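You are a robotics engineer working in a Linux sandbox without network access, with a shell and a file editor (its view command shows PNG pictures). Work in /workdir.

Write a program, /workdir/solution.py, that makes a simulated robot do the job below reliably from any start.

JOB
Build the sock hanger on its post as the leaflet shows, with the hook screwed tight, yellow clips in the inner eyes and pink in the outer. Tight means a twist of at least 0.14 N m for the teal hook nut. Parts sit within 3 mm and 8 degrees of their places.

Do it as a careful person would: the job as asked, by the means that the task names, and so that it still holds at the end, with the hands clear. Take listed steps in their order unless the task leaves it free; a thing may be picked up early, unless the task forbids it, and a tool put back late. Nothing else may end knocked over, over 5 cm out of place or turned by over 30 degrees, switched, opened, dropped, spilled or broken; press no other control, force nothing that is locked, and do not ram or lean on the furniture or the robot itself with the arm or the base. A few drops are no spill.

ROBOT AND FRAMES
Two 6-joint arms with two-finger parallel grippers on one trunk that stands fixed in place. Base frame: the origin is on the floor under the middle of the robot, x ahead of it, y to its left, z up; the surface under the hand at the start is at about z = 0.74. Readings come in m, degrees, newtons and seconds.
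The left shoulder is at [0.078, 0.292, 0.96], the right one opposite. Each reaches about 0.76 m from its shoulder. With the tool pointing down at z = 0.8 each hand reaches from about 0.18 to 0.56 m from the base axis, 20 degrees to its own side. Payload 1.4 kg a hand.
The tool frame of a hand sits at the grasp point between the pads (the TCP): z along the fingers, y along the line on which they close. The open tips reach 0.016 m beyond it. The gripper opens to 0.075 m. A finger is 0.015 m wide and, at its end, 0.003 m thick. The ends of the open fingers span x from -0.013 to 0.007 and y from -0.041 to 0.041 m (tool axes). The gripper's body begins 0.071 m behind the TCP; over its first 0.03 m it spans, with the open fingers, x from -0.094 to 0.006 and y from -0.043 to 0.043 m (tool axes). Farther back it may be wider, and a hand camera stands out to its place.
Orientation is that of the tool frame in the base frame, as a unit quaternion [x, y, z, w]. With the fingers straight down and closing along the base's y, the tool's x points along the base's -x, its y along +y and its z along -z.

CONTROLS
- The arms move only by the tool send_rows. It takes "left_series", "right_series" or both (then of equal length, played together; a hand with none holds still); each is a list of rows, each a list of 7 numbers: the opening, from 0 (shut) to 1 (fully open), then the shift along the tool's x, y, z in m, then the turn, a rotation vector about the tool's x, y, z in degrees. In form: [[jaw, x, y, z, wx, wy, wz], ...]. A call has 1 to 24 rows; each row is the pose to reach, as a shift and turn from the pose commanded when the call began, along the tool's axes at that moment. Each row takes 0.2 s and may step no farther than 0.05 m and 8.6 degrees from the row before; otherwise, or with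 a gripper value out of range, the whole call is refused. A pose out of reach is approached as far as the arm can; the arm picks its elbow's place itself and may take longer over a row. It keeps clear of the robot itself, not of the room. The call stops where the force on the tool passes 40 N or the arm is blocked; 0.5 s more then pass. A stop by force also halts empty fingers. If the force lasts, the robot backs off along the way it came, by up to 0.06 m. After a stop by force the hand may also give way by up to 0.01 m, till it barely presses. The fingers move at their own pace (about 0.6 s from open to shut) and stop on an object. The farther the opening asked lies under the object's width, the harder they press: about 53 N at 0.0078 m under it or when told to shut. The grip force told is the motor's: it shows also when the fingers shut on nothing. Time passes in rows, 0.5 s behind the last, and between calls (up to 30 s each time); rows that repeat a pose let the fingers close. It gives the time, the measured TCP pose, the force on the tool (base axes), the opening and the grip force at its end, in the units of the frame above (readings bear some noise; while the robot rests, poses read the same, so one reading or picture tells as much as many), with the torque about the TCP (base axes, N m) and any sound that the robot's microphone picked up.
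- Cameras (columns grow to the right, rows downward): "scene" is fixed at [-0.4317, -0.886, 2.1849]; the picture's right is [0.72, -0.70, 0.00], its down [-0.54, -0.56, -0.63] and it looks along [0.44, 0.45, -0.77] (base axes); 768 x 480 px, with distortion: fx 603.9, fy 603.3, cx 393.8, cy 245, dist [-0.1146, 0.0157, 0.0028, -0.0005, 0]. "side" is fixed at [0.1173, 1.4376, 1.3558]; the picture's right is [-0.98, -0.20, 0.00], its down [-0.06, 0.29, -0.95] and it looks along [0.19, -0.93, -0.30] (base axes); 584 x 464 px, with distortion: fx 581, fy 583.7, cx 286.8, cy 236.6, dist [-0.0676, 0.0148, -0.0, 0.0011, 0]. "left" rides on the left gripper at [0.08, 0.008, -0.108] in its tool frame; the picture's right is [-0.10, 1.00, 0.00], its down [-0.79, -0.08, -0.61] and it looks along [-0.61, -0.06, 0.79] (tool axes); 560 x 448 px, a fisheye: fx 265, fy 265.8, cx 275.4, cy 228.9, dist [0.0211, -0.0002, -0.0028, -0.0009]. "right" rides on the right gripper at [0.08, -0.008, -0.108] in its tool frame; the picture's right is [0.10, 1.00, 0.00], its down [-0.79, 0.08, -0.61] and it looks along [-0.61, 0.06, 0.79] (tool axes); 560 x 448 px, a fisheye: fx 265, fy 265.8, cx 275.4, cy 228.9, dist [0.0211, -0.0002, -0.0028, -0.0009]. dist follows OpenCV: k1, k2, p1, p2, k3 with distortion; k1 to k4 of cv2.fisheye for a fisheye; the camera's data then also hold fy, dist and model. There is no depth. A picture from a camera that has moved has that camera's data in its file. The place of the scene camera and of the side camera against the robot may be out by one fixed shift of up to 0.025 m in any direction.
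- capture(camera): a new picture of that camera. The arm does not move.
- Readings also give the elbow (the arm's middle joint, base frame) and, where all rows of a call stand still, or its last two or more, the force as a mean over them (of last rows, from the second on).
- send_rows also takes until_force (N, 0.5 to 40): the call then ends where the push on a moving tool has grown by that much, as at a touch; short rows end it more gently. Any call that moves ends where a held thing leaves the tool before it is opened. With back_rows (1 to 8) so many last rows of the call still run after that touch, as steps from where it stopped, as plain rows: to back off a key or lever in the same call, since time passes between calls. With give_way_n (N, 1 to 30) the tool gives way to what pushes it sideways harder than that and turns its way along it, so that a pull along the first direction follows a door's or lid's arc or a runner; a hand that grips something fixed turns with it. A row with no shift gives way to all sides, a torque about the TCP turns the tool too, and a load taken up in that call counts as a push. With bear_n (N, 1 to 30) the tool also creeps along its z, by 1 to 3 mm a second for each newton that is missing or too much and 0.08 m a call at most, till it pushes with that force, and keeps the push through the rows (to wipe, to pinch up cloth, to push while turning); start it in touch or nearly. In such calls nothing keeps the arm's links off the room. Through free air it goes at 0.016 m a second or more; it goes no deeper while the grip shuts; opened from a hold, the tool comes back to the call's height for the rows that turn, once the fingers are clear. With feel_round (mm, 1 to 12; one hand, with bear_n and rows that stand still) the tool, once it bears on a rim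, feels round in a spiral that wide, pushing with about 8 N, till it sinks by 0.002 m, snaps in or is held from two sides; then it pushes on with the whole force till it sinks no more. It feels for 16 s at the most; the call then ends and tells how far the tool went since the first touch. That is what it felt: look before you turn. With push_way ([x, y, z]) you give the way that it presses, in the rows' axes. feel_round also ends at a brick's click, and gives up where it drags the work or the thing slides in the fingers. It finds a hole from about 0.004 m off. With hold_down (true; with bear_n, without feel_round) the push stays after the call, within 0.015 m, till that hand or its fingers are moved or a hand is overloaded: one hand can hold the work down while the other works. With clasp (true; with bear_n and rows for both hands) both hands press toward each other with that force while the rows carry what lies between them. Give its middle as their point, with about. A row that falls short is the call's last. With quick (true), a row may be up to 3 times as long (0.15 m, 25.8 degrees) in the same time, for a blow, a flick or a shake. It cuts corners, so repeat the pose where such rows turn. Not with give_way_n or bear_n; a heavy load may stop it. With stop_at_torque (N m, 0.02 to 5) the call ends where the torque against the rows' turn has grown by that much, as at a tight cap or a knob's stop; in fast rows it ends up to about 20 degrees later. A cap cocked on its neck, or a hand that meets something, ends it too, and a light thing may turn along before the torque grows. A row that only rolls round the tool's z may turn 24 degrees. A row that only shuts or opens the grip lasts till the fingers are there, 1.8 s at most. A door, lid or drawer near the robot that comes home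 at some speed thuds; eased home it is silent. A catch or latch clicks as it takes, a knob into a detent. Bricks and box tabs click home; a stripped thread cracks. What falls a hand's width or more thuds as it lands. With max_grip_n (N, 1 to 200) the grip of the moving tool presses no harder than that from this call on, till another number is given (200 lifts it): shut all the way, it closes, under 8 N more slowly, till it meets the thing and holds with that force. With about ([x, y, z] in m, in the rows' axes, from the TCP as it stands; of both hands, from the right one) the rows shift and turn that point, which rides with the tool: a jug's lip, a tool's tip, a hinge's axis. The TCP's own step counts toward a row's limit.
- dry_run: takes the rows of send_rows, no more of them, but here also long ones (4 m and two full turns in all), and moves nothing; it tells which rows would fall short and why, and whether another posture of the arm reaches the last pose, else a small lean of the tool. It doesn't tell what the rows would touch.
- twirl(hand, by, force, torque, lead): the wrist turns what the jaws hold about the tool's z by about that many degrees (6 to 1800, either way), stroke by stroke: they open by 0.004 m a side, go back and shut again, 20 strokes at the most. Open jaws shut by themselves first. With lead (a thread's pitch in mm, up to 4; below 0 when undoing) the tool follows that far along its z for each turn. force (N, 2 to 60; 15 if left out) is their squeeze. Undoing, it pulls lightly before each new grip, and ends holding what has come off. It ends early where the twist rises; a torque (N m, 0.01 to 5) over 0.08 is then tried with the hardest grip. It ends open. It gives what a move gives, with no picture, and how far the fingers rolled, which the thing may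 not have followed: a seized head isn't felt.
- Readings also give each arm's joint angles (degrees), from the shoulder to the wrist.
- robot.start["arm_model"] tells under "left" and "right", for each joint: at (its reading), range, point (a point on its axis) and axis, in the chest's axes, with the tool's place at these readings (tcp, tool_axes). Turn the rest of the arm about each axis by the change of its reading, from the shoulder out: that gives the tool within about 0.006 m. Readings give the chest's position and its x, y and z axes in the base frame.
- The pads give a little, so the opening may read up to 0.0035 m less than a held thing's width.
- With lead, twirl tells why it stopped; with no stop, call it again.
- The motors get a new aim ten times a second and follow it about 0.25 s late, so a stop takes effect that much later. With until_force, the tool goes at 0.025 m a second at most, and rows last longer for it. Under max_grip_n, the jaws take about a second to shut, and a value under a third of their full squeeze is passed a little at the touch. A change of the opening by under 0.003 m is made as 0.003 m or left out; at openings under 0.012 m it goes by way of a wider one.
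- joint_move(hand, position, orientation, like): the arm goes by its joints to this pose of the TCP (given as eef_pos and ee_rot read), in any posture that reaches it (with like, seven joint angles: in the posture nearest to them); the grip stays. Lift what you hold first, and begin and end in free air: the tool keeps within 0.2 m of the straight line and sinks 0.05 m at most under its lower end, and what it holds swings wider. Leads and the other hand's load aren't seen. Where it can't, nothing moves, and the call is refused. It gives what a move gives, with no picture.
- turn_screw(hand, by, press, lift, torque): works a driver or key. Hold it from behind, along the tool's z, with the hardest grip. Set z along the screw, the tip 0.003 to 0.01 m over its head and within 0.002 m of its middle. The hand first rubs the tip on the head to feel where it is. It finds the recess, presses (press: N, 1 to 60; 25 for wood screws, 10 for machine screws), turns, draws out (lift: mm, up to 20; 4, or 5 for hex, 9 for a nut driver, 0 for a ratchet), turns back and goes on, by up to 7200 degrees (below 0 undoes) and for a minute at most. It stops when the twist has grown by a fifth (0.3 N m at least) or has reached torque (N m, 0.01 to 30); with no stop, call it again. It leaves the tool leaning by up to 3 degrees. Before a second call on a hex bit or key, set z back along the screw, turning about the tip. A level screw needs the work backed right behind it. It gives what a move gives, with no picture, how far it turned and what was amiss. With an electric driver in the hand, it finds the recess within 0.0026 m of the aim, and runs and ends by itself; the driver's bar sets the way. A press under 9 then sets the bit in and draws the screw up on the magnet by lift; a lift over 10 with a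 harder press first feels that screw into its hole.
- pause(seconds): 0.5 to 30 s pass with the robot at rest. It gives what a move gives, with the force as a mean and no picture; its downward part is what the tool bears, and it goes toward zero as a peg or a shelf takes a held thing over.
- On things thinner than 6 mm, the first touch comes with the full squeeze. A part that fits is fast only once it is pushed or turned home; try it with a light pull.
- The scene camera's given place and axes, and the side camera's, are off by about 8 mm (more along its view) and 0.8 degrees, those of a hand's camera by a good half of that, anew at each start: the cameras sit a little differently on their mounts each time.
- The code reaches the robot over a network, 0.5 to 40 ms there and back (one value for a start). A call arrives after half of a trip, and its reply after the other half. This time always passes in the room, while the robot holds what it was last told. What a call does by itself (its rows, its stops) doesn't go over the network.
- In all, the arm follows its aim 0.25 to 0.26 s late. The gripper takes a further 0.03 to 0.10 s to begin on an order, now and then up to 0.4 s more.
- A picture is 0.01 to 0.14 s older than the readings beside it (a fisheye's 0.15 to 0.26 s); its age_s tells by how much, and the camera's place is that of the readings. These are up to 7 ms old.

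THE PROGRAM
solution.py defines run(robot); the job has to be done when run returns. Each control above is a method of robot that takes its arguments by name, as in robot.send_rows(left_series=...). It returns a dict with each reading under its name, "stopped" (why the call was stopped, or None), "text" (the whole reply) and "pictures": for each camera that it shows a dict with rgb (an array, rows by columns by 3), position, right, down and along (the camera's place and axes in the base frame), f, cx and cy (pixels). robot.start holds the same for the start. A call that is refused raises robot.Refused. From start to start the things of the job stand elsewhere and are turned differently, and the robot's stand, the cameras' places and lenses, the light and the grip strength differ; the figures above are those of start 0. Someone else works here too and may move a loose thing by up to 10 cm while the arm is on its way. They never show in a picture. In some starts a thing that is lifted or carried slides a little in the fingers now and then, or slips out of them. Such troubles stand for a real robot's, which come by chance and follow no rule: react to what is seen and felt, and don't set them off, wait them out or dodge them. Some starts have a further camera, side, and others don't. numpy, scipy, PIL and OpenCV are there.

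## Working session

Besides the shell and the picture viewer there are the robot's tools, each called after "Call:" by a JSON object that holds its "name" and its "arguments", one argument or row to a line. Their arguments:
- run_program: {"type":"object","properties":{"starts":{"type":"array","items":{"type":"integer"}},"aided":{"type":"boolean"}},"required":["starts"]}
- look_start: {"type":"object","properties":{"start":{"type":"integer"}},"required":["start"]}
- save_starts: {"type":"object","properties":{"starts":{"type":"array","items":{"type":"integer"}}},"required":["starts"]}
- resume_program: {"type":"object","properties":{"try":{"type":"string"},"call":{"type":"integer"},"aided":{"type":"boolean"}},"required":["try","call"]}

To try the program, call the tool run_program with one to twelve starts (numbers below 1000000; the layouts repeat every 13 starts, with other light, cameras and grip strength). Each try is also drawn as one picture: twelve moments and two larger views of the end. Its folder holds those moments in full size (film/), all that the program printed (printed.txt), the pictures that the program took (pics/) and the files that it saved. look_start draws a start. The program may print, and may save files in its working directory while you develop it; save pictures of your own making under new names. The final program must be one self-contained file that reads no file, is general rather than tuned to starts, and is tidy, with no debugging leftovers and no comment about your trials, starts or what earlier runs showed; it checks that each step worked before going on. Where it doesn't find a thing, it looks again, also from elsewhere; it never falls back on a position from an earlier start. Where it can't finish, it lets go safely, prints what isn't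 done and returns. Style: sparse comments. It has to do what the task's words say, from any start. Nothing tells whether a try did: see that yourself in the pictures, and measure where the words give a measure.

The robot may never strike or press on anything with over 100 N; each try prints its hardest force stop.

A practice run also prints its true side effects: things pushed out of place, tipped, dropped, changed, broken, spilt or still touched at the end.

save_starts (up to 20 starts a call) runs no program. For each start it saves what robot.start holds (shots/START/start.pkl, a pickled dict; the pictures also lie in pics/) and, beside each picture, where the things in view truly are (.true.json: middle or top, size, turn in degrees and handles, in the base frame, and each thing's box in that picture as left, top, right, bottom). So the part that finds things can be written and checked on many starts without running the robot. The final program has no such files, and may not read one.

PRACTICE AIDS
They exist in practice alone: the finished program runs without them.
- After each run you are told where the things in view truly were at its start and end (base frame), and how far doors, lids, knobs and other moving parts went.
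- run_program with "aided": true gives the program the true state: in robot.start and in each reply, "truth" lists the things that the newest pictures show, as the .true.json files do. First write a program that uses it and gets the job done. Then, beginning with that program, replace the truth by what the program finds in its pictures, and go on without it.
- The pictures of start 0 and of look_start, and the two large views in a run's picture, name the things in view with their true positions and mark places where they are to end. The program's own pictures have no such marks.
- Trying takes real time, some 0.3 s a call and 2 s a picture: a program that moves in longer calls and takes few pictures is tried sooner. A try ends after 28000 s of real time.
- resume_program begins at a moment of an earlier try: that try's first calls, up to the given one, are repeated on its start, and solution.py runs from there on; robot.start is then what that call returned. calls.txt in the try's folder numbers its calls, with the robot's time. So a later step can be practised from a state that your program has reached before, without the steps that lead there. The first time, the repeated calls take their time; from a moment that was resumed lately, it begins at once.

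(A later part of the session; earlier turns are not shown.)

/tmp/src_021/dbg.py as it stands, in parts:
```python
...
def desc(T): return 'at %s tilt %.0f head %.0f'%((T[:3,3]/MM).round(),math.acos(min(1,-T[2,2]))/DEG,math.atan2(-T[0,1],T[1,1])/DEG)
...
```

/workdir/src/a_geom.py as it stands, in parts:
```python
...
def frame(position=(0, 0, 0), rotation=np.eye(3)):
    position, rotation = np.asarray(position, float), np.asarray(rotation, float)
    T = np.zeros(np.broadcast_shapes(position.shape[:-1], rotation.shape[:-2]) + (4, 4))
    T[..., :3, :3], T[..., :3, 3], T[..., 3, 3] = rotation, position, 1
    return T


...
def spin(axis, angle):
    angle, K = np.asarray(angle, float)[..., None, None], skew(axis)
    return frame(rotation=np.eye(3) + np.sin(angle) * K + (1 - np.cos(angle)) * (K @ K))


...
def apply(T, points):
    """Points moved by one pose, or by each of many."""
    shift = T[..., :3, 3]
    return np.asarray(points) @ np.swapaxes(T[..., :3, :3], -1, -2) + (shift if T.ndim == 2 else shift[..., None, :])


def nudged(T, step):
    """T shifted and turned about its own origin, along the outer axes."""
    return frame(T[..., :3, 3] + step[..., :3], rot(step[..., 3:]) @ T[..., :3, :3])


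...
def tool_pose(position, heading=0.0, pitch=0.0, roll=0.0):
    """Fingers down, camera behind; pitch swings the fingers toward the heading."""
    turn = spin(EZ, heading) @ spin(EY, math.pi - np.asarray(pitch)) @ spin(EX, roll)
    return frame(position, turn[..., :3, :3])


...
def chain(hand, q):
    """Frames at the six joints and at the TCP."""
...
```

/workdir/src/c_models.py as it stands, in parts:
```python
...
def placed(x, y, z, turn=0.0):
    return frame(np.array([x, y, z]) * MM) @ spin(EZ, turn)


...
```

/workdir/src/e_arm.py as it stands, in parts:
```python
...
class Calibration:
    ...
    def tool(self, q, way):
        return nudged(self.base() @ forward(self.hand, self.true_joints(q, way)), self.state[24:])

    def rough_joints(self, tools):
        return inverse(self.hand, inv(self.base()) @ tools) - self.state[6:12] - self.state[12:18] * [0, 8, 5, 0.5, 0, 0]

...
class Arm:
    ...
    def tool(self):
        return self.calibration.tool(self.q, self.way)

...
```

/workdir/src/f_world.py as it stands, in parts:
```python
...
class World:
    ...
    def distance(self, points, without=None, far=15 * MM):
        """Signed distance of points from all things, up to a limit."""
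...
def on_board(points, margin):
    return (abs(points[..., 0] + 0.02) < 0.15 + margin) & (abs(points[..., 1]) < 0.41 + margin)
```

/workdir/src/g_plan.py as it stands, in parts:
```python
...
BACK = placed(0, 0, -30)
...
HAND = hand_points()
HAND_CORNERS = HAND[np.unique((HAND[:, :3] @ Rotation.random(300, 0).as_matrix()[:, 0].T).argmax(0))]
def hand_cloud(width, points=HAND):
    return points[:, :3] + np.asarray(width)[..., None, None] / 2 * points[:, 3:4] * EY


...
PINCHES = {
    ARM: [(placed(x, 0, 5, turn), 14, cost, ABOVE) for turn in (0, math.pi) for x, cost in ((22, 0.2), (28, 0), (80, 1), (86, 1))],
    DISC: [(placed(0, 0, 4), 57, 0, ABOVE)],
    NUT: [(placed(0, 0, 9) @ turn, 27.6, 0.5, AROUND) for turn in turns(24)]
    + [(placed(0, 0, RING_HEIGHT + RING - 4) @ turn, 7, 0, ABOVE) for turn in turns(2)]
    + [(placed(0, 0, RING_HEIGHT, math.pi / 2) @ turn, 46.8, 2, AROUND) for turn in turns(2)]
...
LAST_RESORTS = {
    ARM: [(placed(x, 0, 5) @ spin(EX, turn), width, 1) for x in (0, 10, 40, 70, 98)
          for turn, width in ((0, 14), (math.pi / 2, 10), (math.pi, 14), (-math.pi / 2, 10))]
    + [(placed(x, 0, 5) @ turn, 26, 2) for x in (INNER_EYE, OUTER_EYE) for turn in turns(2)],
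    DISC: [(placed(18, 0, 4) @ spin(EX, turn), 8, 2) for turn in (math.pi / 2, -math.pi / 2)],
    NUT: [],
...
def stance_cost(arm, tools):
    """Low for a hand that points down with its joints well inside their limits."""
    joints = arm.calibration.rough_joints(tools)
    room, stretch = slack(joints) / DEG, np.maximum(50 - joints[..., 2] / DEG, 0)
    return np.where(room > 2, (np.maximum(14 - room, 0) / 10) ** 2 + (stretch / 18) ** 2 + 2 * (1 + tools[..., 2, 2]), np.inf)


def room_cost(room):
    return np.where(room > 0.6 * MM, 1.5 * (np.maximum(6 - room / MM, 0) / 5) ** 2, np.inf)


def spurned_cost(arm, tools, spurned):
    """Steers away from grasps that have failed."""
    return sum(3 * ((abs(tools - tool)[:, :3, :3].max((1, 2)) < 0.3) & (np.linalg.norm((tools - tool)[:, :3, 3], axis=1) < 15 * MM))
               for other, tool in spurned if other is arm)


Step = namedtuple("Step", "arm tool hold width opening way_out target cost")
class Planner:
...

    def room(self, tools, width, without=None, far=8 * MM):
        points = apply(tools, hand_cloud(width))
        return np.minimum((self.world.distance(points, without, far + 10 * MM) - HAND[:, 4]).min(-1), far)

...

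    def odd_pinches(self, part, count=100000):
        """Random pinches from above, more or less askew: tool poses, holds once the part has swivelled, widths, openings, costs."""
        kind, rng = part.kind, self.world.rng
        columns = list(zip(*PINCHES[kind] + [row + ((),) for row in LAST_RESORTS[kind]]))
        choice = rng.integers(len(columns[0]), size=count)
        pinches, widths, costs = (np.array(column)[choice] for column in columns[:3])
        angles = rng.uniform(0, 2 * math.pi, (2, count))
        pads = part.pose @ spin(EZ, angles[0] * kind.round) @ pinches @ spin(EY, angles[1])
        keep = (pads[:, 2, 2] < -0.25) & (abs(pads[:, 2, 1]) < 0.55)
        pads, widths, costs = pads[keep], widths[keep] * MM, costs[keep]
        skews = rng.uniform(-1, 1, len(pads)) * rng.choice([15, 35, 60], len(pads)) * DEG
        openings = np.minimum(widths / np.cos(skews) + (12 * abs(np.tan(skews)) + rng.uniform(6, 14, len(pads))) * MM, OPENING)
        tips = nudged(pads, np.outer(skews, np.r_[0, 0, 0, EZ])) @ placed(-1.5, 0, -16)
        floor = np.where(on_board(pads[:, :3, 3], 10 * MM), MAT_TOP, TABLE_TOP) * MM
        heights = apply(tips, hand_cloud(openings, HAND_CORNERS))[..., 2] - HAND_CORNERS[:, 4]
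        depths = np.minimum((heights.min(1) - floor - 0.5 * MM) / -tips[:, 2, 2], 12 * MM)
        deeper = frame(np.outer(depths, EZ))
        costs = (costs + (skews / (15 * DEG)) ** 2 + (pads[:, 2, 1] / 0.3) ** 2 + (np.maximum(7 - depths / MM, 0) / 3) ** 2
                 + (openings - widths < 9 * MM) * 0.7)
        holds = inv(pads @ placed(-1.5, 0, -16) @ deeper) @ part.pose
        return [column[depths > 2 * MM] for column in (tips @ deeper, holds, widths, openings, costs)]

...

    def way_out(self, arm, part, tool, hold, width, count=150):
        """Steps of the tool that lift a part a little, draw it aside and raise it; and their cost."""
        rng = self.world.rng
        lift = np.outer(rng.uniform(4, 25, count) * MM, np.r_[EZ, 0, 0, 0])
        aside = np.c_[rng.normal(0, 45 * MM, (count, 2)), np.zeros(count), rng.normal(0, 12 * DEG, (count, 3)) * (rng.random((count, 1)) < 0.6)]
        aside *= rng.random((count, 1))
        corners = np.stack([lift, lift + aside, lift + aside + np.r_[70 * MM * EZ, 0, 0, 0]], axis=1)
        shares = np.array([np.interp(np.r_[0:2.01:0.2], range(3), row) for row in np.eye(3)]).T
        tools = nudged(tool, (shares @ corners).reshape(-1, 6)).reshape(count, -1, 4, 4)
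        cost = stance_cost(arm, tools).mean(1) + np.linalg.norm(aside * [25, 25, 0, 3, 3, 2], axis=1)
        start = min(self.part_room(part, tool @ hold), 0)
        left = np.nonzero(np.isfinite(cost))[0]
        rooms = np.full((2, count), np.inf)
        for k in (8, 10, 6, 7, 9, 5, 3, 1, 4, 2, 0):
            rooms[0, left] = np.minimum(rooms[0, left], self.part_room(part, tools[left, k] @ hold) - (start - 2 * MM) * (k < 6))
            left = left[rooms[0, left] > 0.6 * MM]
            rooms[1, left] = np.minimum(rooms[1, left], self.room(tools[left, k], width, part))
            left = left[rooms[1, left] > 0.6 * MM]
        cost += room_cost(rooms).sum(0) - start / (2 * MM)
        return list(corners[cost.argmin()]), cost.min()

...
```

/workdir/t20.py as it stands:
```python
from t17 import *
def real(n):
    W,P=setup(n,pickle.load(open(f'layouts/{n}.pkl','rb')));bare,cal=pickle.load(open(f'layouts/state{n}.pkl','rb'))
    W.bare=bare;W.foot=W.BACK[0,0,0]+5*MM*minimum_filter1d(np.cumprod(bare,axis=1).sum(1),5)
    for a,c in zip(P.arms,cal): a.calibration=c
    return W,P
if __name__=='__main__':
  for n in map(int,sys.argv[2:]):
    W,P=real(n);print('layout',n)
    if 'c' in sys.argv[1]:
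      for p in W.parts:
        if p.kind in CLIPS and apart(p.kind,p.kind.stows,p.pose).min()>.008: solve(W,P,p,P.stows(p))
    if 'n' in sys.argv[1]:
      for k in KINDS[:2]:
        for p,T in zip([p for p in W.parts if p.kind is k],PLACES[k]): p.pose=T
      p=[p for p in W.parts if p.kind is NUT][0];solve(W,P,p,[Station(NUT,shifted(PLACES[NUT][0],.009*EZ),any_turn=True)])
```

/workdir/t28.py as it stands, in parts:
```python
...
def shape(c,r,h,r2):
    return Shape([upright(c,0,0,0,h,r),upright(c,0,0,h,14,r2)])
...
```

```bash
cd /workdir; cat > t31.py <<'E'
from t30 import *
for n,y in ((1,-.3606),(5,-.3055),(6,-.3084)):
    W,P=real(n);allp=W.parts;p=min(allp,key=lambda p:abs(p.pose[1,3]-y)+abs(p.pose[2,3]-.759));a=P.arms[1]
    for clear in (0,1):
        W.parts=[q for q in allp if not clear or q is p or q.kind not in CLIPS or q.pose[2,2]<.5]
        tools,holds,widths,openings,costs=P.odd_pinches(p,300000)
        c=costs+stance_cost(a,tools)+stance_cost(a,tools@BACK)/2;i=np.nonzero(np.isfinite(c))[0]
        r=np.concatenate([P.room(tools[j]@placed(0,0,-3),openings[j]) for j in np.array_split(i,20)])
        k=i[r>.0012];r2=np.min([P.room(tools[k]@placed(0,0,-b),openings[k]) for b in (12,21,30)],0) if len(k) else np.zeros(0)
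        print(n,clear,len(tools),len(i),len(k),(r2>.0012).sum(),'best room',r.max()/MM)
        for j in i[np.argsort(-r)[:3]]:
            pts=apply(tools[j]@placed(0,0,-3),hand_cloud(openings[j]));d=W.distance(pts)-HAND[:,4]
            print('    ',desc(tools[j]),'c%.1f'%c[j],'sk%.0f'%(gap(tools[j]@holds[j],p.pose)[5]/DEG),(a.calibration.rough_joints(tools[j])/DEG).round(),'worst',(HAND[d.argmin(),:3]/MM).round(),(pts[d.argmin()]/MM).round(),'%.1f'%(d.min()/MM),'out %.1f'%P.way_out(a,p,tools[j],holds[j],widths[j])[1])
E
python3 t31.py | sed 's/  */ /g; s/\. / /g'
```

```text
3.2864246368408203 {'hanger arm': 305, 'clamp disc': 52, 'hook nut': 2832, 'yellow clip': 641, 'pink clip': 641} 640 30
1 0 6539 714 2 2 best room 3.3462191165305466
 at [ 12 -356 773.] tilt 18 head -82 c18.8 sk-52 [-36 81 21 61 1 44.] worst [ 6 -3 16.] [ -17 -358 752.] 3.3 out inf
 at [ 12 -355 773.] tilt 22 head -84 c16.0 sk-54 [-35 70 43 47 5 47.] worst [ 6 -3 16.] [ -17 -356 752.] 3.3 out inf
 at [ 9 -359 772.] tilt 33 head -34 c6.1 sk-2 [-41 75 35 48 -25 0.] worst [-20 9 -28.] [ 18 -356 815.] -3.1 out inf
1 1 6547 732 1 1 best room 3.3202164377945653
 at [ 11 -354 771.] tilt 20 head -84 c17.8 sk-55 [-34 79 24 60 8 47.] worst [ 6 -3 16.] [ -23 -356 752.] 3.3 out inf
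 at [ 17 -357 770.] tilt 24 head -70 c9.2 sk-41 [-33 72 39 47 7 34.] worst [ 2 3 -48.] [ 30 -329 819.] 0.9 out inf
 at [ 16 -355 773.] tilt 27 head -88 c19.3 sk-59 [-32 68 47 44 15 53.] worst [ 94 10 -93.] [ 15 -229 820.] -1.5 out inf
5 0 7616 1382 0 0 best room -1.5112199712023966
 at [ 59 -308 767.] tilt 21 head -15 c7.0 sk-11 [-35 79 26 56 -8 -17.] worst [ 8 -3 -53.] [ 28 -314 816.] -1.5 out 6.3
 at [ 9 -305 768.] tilt 10 head -62 c17.4 sk-58 [-38 76 30 64 2 25.] worst [-66 -1 -34.] [ 2 -375 814.] -1.6 out inf
 at [ 45 -305 768.] tilt 17 head -17 c6.3 sk-14 [-33 78 26 59 2 -17.] worst [ 8 -3 -41.] [ 24 -308 810.] -1.6 out inf
5 1 7491 1458 0 0 best room -1.0402943225675245
 at [ 10 -306 770.] tilt 21 head 56 c16.6 sk60 [-39 71 41 67 -21 -95.] worst [ 8 -3 -41.] [ 29 -346 811.] -1.0 out inf
 at [ 59 -308 767.] tilt 22 head -9 c6.2 sk-6 [-35 78 28 56 -10 -23.] worst [ 8 -3 -53.] [ 29 -317 816.] -1.2 out inf
 at [ 16 -302 772.] tilt 23 head -56 c15.1 sk-54 [-32 67 49 49 16 21.] worst [-43 -2 -24.] [ 11 -342 817.] -1.3 out inf
6 0 7498 5588 17 14 best room 3.346511746425862
 at [ -46 -307 767.] tilt 18 head -3 c5.0 sk-31 [-41 40 100 26 -12 -40.] worst [ 6 3 16.] [ -47 -282 752.] 3.3 out inf
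 at [ -48 -306 769.] tilt 22 head -7 c6.6 sk-35 [-39 36 109 15 -7 -35.] worst [ 6 3 16.] [ -45 -281 752.] 3.3 out inf
 at [ -45 -303 771.] tilt 25 head -7 c6.7 sk-35 [-37 34 113 9 -4 -35.] worst [ 6 3 16.] [ -42 -280 752.] 3.2 out inf
6 1 7386 5476 21 15 best room 3.2895650112164665
 at [ -43 -305 767.] tilt 22 head -3 c4.7 sk-32 [-40 38 104 20 -13 -39.] worst [ 6 3 16.] [ -43 -279 752.] 3.3 out 4.3
 at [ -41 -304 769.] tilt 22 head -4 c5.7 sk-33 [-42 41 98 28 -17 -39.] worst [ 6 -3 16.] [ -44 -329 752.] 3.3 out inf
 at [ -44 -305 768.] tilt 22 head -5 c5.4 sk-34 [-40 38 106 18 -11 -37.] worst [ 6 3 16.] [ -42 -282 752.] 3.3 out inf
```

```bash
cd /workdir/src; python3 - <<'E'
def sub(f,a,b,n=1):
    s=open(f).read();assert a in s,(f,a);open(f,'w').write(s.replace(a,b) if n==0 else s.replace(a,b,n))
sub('g_plan.py','''        tips = nudged(pads, np.outer(skews, np.r_[0, 0, 0, EZ])) @ placed(-1.5, 0, -16)
        floor = np.where(on_board(pads[:, :3, 3], 10 * MM), MAT_TOP, TABLE_TOP) * MM
''','''        floor = np.where(on_board(pads[:, :3, 3], 10 * MM), MAT_TOP, TABLE_TOP) * MM
        tips = nudged(pads, np.outer(skews, np.r_[0, 0, 0, EZ]))
        tips[:, 2, 3] = np.maximum(tips[:, 2, 3], floor + 4.5 * MM)
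        tips = tips @ placed(-1.5, 0, -16)
''')
sub('g_plan.py','''        holds = inv(pads @ placed(-1.5, 0, -16) @ deeper) @ part.pose
        return [column[depths > 2 * MM] for column in (tips @ deeper, holds, widths, openings, costs)]''',
'''        tools = tips @ deeper
        holds = inv(tools) @ frame(pads[:, :3, 3]) @ spin(EZ, skews) @ frame(-pads[:, :3, 3]) @ part.pose
        return [column[depths > 1.5 * MM] for column in (tools, holds, widths, openings, costs)]''')
sub('g_plan.py','count=100000','count=250000')
E
cd ..; python3 t31.py | sed 's/  */ /g; s/\. / /g'
```

```text
3.2961783409118652 {'hanger arm': 305, 'clamp disc': 52, 'hook nut': 2832, 'yellow clip': 641, 'pink clip': 641} 640 30
1 0 8434 805 2 2 best room 3.3462191165305466
 at [ 12 -356 773.] tilt 18 head -82 c18.8 sk-52 [-36 81 21 61 1 44.] worst [ 6 -3 16.] [ -17 -358 752.] 3.3 out inf
 at [ 12 -355 773.] tilt 22 head -84 c16.0 sk-54 [-35 70 43 47 5 47.] worst [ 6 -3 16.] [ -17 -356 752.] 3.3 out inf
 at [ 9 -359 772.] tilt 33 head -34 c6.1 sk-2 [-41 75 35 48 -25 0.] worst [-20 9 -28.] [ 18 -356 815.] -3.1 out inf
1 1 8409 813 1 1 best room 3.3202164377945653
 at [ 11 -354 771.] tilt 20 head -84 c17.8 sk-55 [-34 79 24 60 8 47.] worst [ 6 -3 16.] [ -23 -356 752.] 3.3 out inf
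 at [ 17 -357 770.] tilt 24 head -70 c9.2 sk-41 [-33 72 39 47 7 34.] worst [ 2 3 -48.] [ 30 -329 819.] 0.9 out inf
 at [ 16 -355 773.] tilt 27 head -88 c19.3 sk-59 [-32 68 47 44 15 53.] worst [ 94 10 -93.] [ 15 -229 820.] -1.5 out inf
5 0 9352 1624 3 3 best room 3.3144059824906646
 at [ 62 -307 767.] tilt 20 head -13 c11.2 sk-9 [-33 81 23 58 -3 -20.] worst [ 6 3 16.] [ 64 -296 752.] 3.3 out inf
 at [ 66 -309 767.] tilt 24 head 4 c6.8 sk7 [-35 79 26 56 -14 -36.] worst [ 118 2 -125.] [ -93 -315 836.] 2.5 out inf
 at [ 62 -307 767.] tilt 23 head -8 c5.1 sk-4 [-34 74 36 49 -8 -25.] worst [ 8 -11 -56.] [ 30 -323 820.] 1.5 out inf
5 1 9182 1689 6 6 best room 3.274777107792781
 at [ 66 -308 767.] tilt 22 head -3 c6.2 sk1 [-33 77 30 53 -8 -30.] worst [ 6 3 16.] [ 66 -297 752.] 3.3 out 4.9
 at [ 66 -309 767.] tilt 24 head -2 c7.9 sk2 [-35 81 22 58 -14 -30.] worst [ 6 -3 16.] [ 66 -321 752.] 3.2 out inf
 at [ 67 -308 767.] tilt 22 head -2 c7.9 sk2 [-34 80 25 56 -9 -31.] worst [ 3 0 13.] [ 68 -301 757.] 2.2 out 4.8
6 0 9131 6805 19 16 best room 3.346511746425862
 at [ -46 -307 767.] tilt 18 head -3 c5.0 sk-31 [-41 40 100 26 -12 -40.] worst [ 6 3 16.] [ -47 -282 752.] 3.3 out inf
 at [ -48 -306 769.] tilt 22 head -7 c6.6 sk-35 [-39 36 109 15 -7 -35.] worst [ 6 3 16.] [ -45 -281 752.] 3.3 out inf
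 at [ -45 -303 771.] tilt 25 head -7 c6.7 sk-35 [-37 34 113 9 -4 -35.] worst [ 6 3 16.] [ -42 -280 752.] 3.2 out inf
6 1 9009 6678 24 17 best room 3.2895650112164665
 at [ -43 -305 767.] tilt 22 head -3 c4.7 sk-32 [-40 38 104 20 -13 -39.] worst [ 6 3 16.] [ -43 -279 752.] 3.3 out 4.3
 at [ -41 -304 769.] tilt 22 head -4 c5.7 sk-33 [-42 41 98 28 -17 -39.] worst [ 6 -3 16.] [ -44 -329 752.] 3.3 out inf
 at [ -44 -305 768.] tilt 22 head -5 c5.4 sk-34 [-40 38 106 18 -11 -37.] worst [ 6 3 16.] [ -42 -282 752.] 3.3 out inf
```

```bash
cd /workdir/src; python3 - <<'E'
s=open('g_plan.py').read()
a=s.index('    def odd_pinches');b=s.index('    def way_out')
s=s[:a]+'''    def odd_pinches(self, part, count=200000):
        """Random pinches from above, more or less askew: hands, tool poses, holds once the part has swivelled, widths, costs."""
        kind, rng = part.kind, self.world.rng
        columns = list(zip(*PINCHES[kind] + LAST_RESORTS[kind]))
        choice = rng.integers(len(columns[0]), size=count)
        pinches, widths, costs = (np.array(column)[choice] for column in columns)
        angles = rng.uniform(0, 2 * math.pi, (2, count))
        pads = part.pose @ spin(EZ, angles[0] * kind.round) @ pinches @ spin(EY, angles[1])
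        keep = (pads[:, 2, 2] < -0.25) & (abs(pads[:, 2, 1]) < 0.55)
        pads, widths, costs = pads[keep], widths[keep] * MM, costs[keep]
        skews = rng.uniform(-1, 1, len(pads)) * rng.choice([15, 40, 65], len(pads)) * DEG
        swivels = frame(pads[:, :3, 3]) @ spin(EZ, skews) @ frame(-pads[:, :3, 3])
        floor = np.where(on_board(pads[:, :3, 3], 10 * MM), MAT_TOP, TABLE_TOP) * MM
        tips = swivels @ pads
        tips[:, 2, 3] = np.maximum(tips[:, 2, 3], floor + 4.5 * MM)
        tips = tips @ placed(-1.5, 0, -16)
        heights = apply(tips, hand_cloud(widths / np.cos(skews) + 10 * MM, HAND_CORNERS))[..., 2] - HAND_CORNERS[:, 4]
        depths = np.minimum((heights.min(1) - floor - 0.3 * MM) / -tips[:, 2, 2], 12 * MM)
        tools = tips @ frame(np.outer(depths, EZ))
        costs = costs + (skews / (15 * DEG)) ** 2 + (pads[:, 2, 1] / 0.3) ** 2 + (np.maximum(7 - depths / MM, 0) / 3) ** 2
        costs = np.array([costs + stance_cost(arm, tools) + spurned_cost(arm, tools, self.spurned) for arm in self.arms])
        order = np.argsort(costs.min(0))
        order = order[(np.isfinite(costs).any(0) & (depths > 1.5 * MM))[order]]
        return [column[order] for column in (costs.argmin(0), tools, inv(tools) @ swivels @ part.pose, widths, costs.min(0))]

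    def odd_steps(self, part):
        """Steps that only bring a part out into the open, for where no proper grasp fits."""
        hands, tools, holds, widths, costs = self.odd_pinches(part)
        for batch in np.array_split(np.arange(len(tools)), 1 + len(tools) // 1000):
            x, y, z = np.moveaxis(apply(inv(tools[batch]) @ part.pose, part.kind.shape.edges[::2, 0]) / MM, -1, 0)
            between = (z < 18) & (x < 9) & (x > np.interp(-z, -FINGER[:, 0], FINGER[:, 1]) - 2)
            low, high = np.where(between, y, 0).min(1) * MM, np.where(between, y, 0).max(1) * MM
            tools[batch] = tools[batch] @ frame(np.outer((low + high) / 2, EY))
            play = self.world.rng.uniform(4, 14, len(batch)) * MM
            openings = high - low + play
            room = np.where(openings < OPENING, play / 2, 0)
            for back, points in ((3, HAND[::7]), (3, HAND), (12, HAND), (21, HAND), (30, HAND)):
                left = room > 0.8 * MM
                room[left] = np.minimum(room[left], self.room(tools[batch[left]] @ placed(0, 0, -back), openings[left], part, points=points))
            totals = costs[batch] + 2 * room_cost(room)
            for k in np.argsort(totals)[:min(5, np.isfinite(totals).sum())]:
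                i, arm = batch[k], self.arms[hands[batch[k]]]
                way_out, cost = self.way_out(arm, part, tools[i], holds[i], widths[i])
                if np.isfinite(cost + stance_cost(arm, tools[i] @ BACK)):
                    yield Step(arm, tools[i], holds[i], widths[i], openings[k], way_out, None, totals[k] + cost)

    def odd_step(self, part):
        steps = itertools.chain.from_iterable(self.odd_steps(part) for _ in range(10))
        return min(itertools.islice(steps, 8), key=lambda step: step.cost, default=None)

'''+s[b:]
s=s.replace('''    def room(self, tools, width, without=None, far=8 * MM):
        points = apply(tools, hand_cloud(width))
        return np.minimum((self.world.distance(points, without, far + 10 * MM) - HAND[:, 4]).min(-1), far)''',
'''    def room(self, tools, width, without=None, far=8 * MM, points=HAND):
        distances = self.world.distance(apply(tools, hand_cloud(width, points)), without, far + 10 * MM)
        return np.minimum((distances - points[:, 4]).min(-1), far)''')
s=s.replace("columns = list(zip(*PINCHES[kind] + LAST_RESORTS[kind]))","columns = list(zip(*PINCHES[kind] + LAST_RESORTS[kind]))")
open('g_plan.py','w').write(s)
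E
cd ..; cat > t31.py <<'E'
from t30 import *
for n,y in eval(sys.argv[1]):
    W,P=real(n);allp=W.parts;p=min(allp,key=lambda p:abs(p.pose[1,3]-y)+abs(p.pose[2,3]-.759));a=P.arms[1]
    for clear in (0,1):
        W.parts=[q for q in allp if not clear or q is p or q.kind not in CLIPS or q.pose[2,2]<.5]
        t=time.time();s=P.odd_step(p)
        print(n,clear,'%.0fs'%(time.time()-t),s and ('c%.1f w%.0f/%.0f'%(s.cost,s.width/MM,s.opening/MM),desc(s.tool),'sk%.0f'%(gap(s.tool@s.hold,p.pose)[5]/DEG),(a.calibration.rough_joints(s.tool)/DEG).round(),(s.way_out[1]/U).round()))
E
(python3 t31.py "((1,-.3606),(2,-.2))" > /tmp/a.txt 2>&1 & python3 t31.py "((5,-.3055),(6,-.3084))" > /tmp/b.txt 2>&1; wait); cat /tmp/a.txt /tmp/b.txt| sed 's/  */ /g; s/\. / /g'
```

```text
7.210094213485718 {'hanger arm': 305, 'clamp disc': 52, 'hook nut': 2832, 'yellow clip': 641, 'pink clip': 641} 640 30
1 0 3s None
1 1 4s None
2 0 1s ('c6.6 w10/19', 'at [ 70 -198 767.] tilt 21 head 25', 'sk-11', array([-14., 69., 45., 50., -16., -34.]), array([10., 5., 6., 0., -2., 1.]))
2 1 1s ('c6.0 w10/19', 'at [ 71 -198 767.] tilt 18 head 35', 'sk-2', array([-13., 72., 38., 56., -14., -43.]), array([ 17., 21., 19., -11., -8., -8.]))
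7.171949148178101 {'hanger arm': 305, 'clamp disc': 52, 'hook nut': 2832, 'yellow clip': 641, 'pink clip': 641} 640 30
5 0 4s ('c9.7 w9/17', 'at [ 67 -307 767.] tilt 23 head -9', 'sk-6', array([-33., 76., 33., 50., -6., -23.]), array([ 40., 34., 18., -0., -13., -5.]))
5 1 3s ('c9.6 w9/16', 'at [ 70 -306 767.] tilt 24 head -12', 'sk-9', array([-33., 74., 37., 46., -5., -20.]), array([ 27., 45., 23., -6., -15., -10.]))
6 0 4s ('c7.5 w21/33', 'at [ -49 -309 768.] tilt 32 head 19', 'sk-11', array([-47., 44., 95., 36., -32., -65.]), array([ 26., -25., 25., -3., -8., 9.]))
6 1 4s ('c6.8 w16/34', 'at [ -54 -311 767.] tilt 10 head 27', 'sk-1', array([-38., 42., 96., 35., -8., -69.]), array([21., 7., 18., -5., -5., 15.]))
```

```bash
cd /workdir; cat > t32.py <<'E'
from t30 import *
W,P=real(1);allp=W.parts;p=min(allp,key=lambda p:abs(p.pose[1,3]+.3606)+abs(p.pose[2,3]-.759));a=P.arms[1];rng=W.rng
print(a.calibration.shoulder[:3,3],a.calibration.state[6:12]/DEG)
for w in (0,.02):
  print('width',w)
  for y in (-330,-350,-370,-390,-410):
    row=''
    for x in (-20,-10,0,10,40,50,60,70,80,90):
        N=6000;R=tool_pose(np.zeros(3),rng.uniform(-2.6,2,N),rng.uniform(-.3,1.3,N),rng.normal(0,.3,N))
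        R[:,:3,3]=np.array([x,y,754])*MM-R[:,:3,2]*.016
        R[:,2,3]+=np.maximum(.7505-(apply(R,hand_cloud(w,HAND_CORNERS))[...,2]-HAND_CORNERS[:,4]).min(1),0)
        R=R[np.isfinite(stance_cost(a,R))&(R[:,2,3]+R[:,2,2]*.016<.756)][:600]
        ok=P.room(R,w,p)>.001 if len(R) else np.zeros(0,bool)
        h=np.arctan2(-R[ok,0,1],R[ok,1,1])/DEG
        row+='%14s'%('%d:%.0f..%.0f'%(ok.sum(),h.min(),h.max()) if ok.any() else '-')
    print(y,row)
E
python3 t32.py
```

```text
3.2012321949005127 {'hanger arm': 305, 'clamp disc': 52, 'hook nut': 2832, 'yellow clip': 641, 'pink clip': 641} 640 30
[-0.42 -0.1   0.96] [ 0.11 -0.15 -2.69 -0.2   1.84  2.12]
width 0
-330    25:-117..72   19:-103..75     3:-88..72             -             -             -      1:-5..-5    1:-22..-22     3:-111..5  12:-102..-15
-350    30:-135..80    16:-95..78     3:-86..67    1:-82..-82             -             -             -             -        1:9..9     7:-27..16
-370    29:-139..70   14:-119..75    3:-85..-81             -             -             -             -             -             -     3:-27..-7
-390    54:-143..68   38:-134..72             -             -             -             -             -             -             -             -
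-410    91:-145..75   85:-142..73   54:-143..52   35:-128..20      1:17..17  1:-101..-101  1:-117..-117             -             -             -
width 0.02
-330     16:-99..74      1:57..57             -             -             -             -             -             -             -   10:-80..-20
-350     21:-91..77     4:-76..79             -             -             -             -             -             -             -    1:-25..-25
-370     22:-97..79       5:-4..5             -             -             -             -             -             -             -    1:-29..-29
-390    48:-131..75     9:-14..14             -             -             -             -             -             -             -             -
-410    81:-147..72   60:-142..35   12:-146..13             -             -             -             -             -             -             -
```

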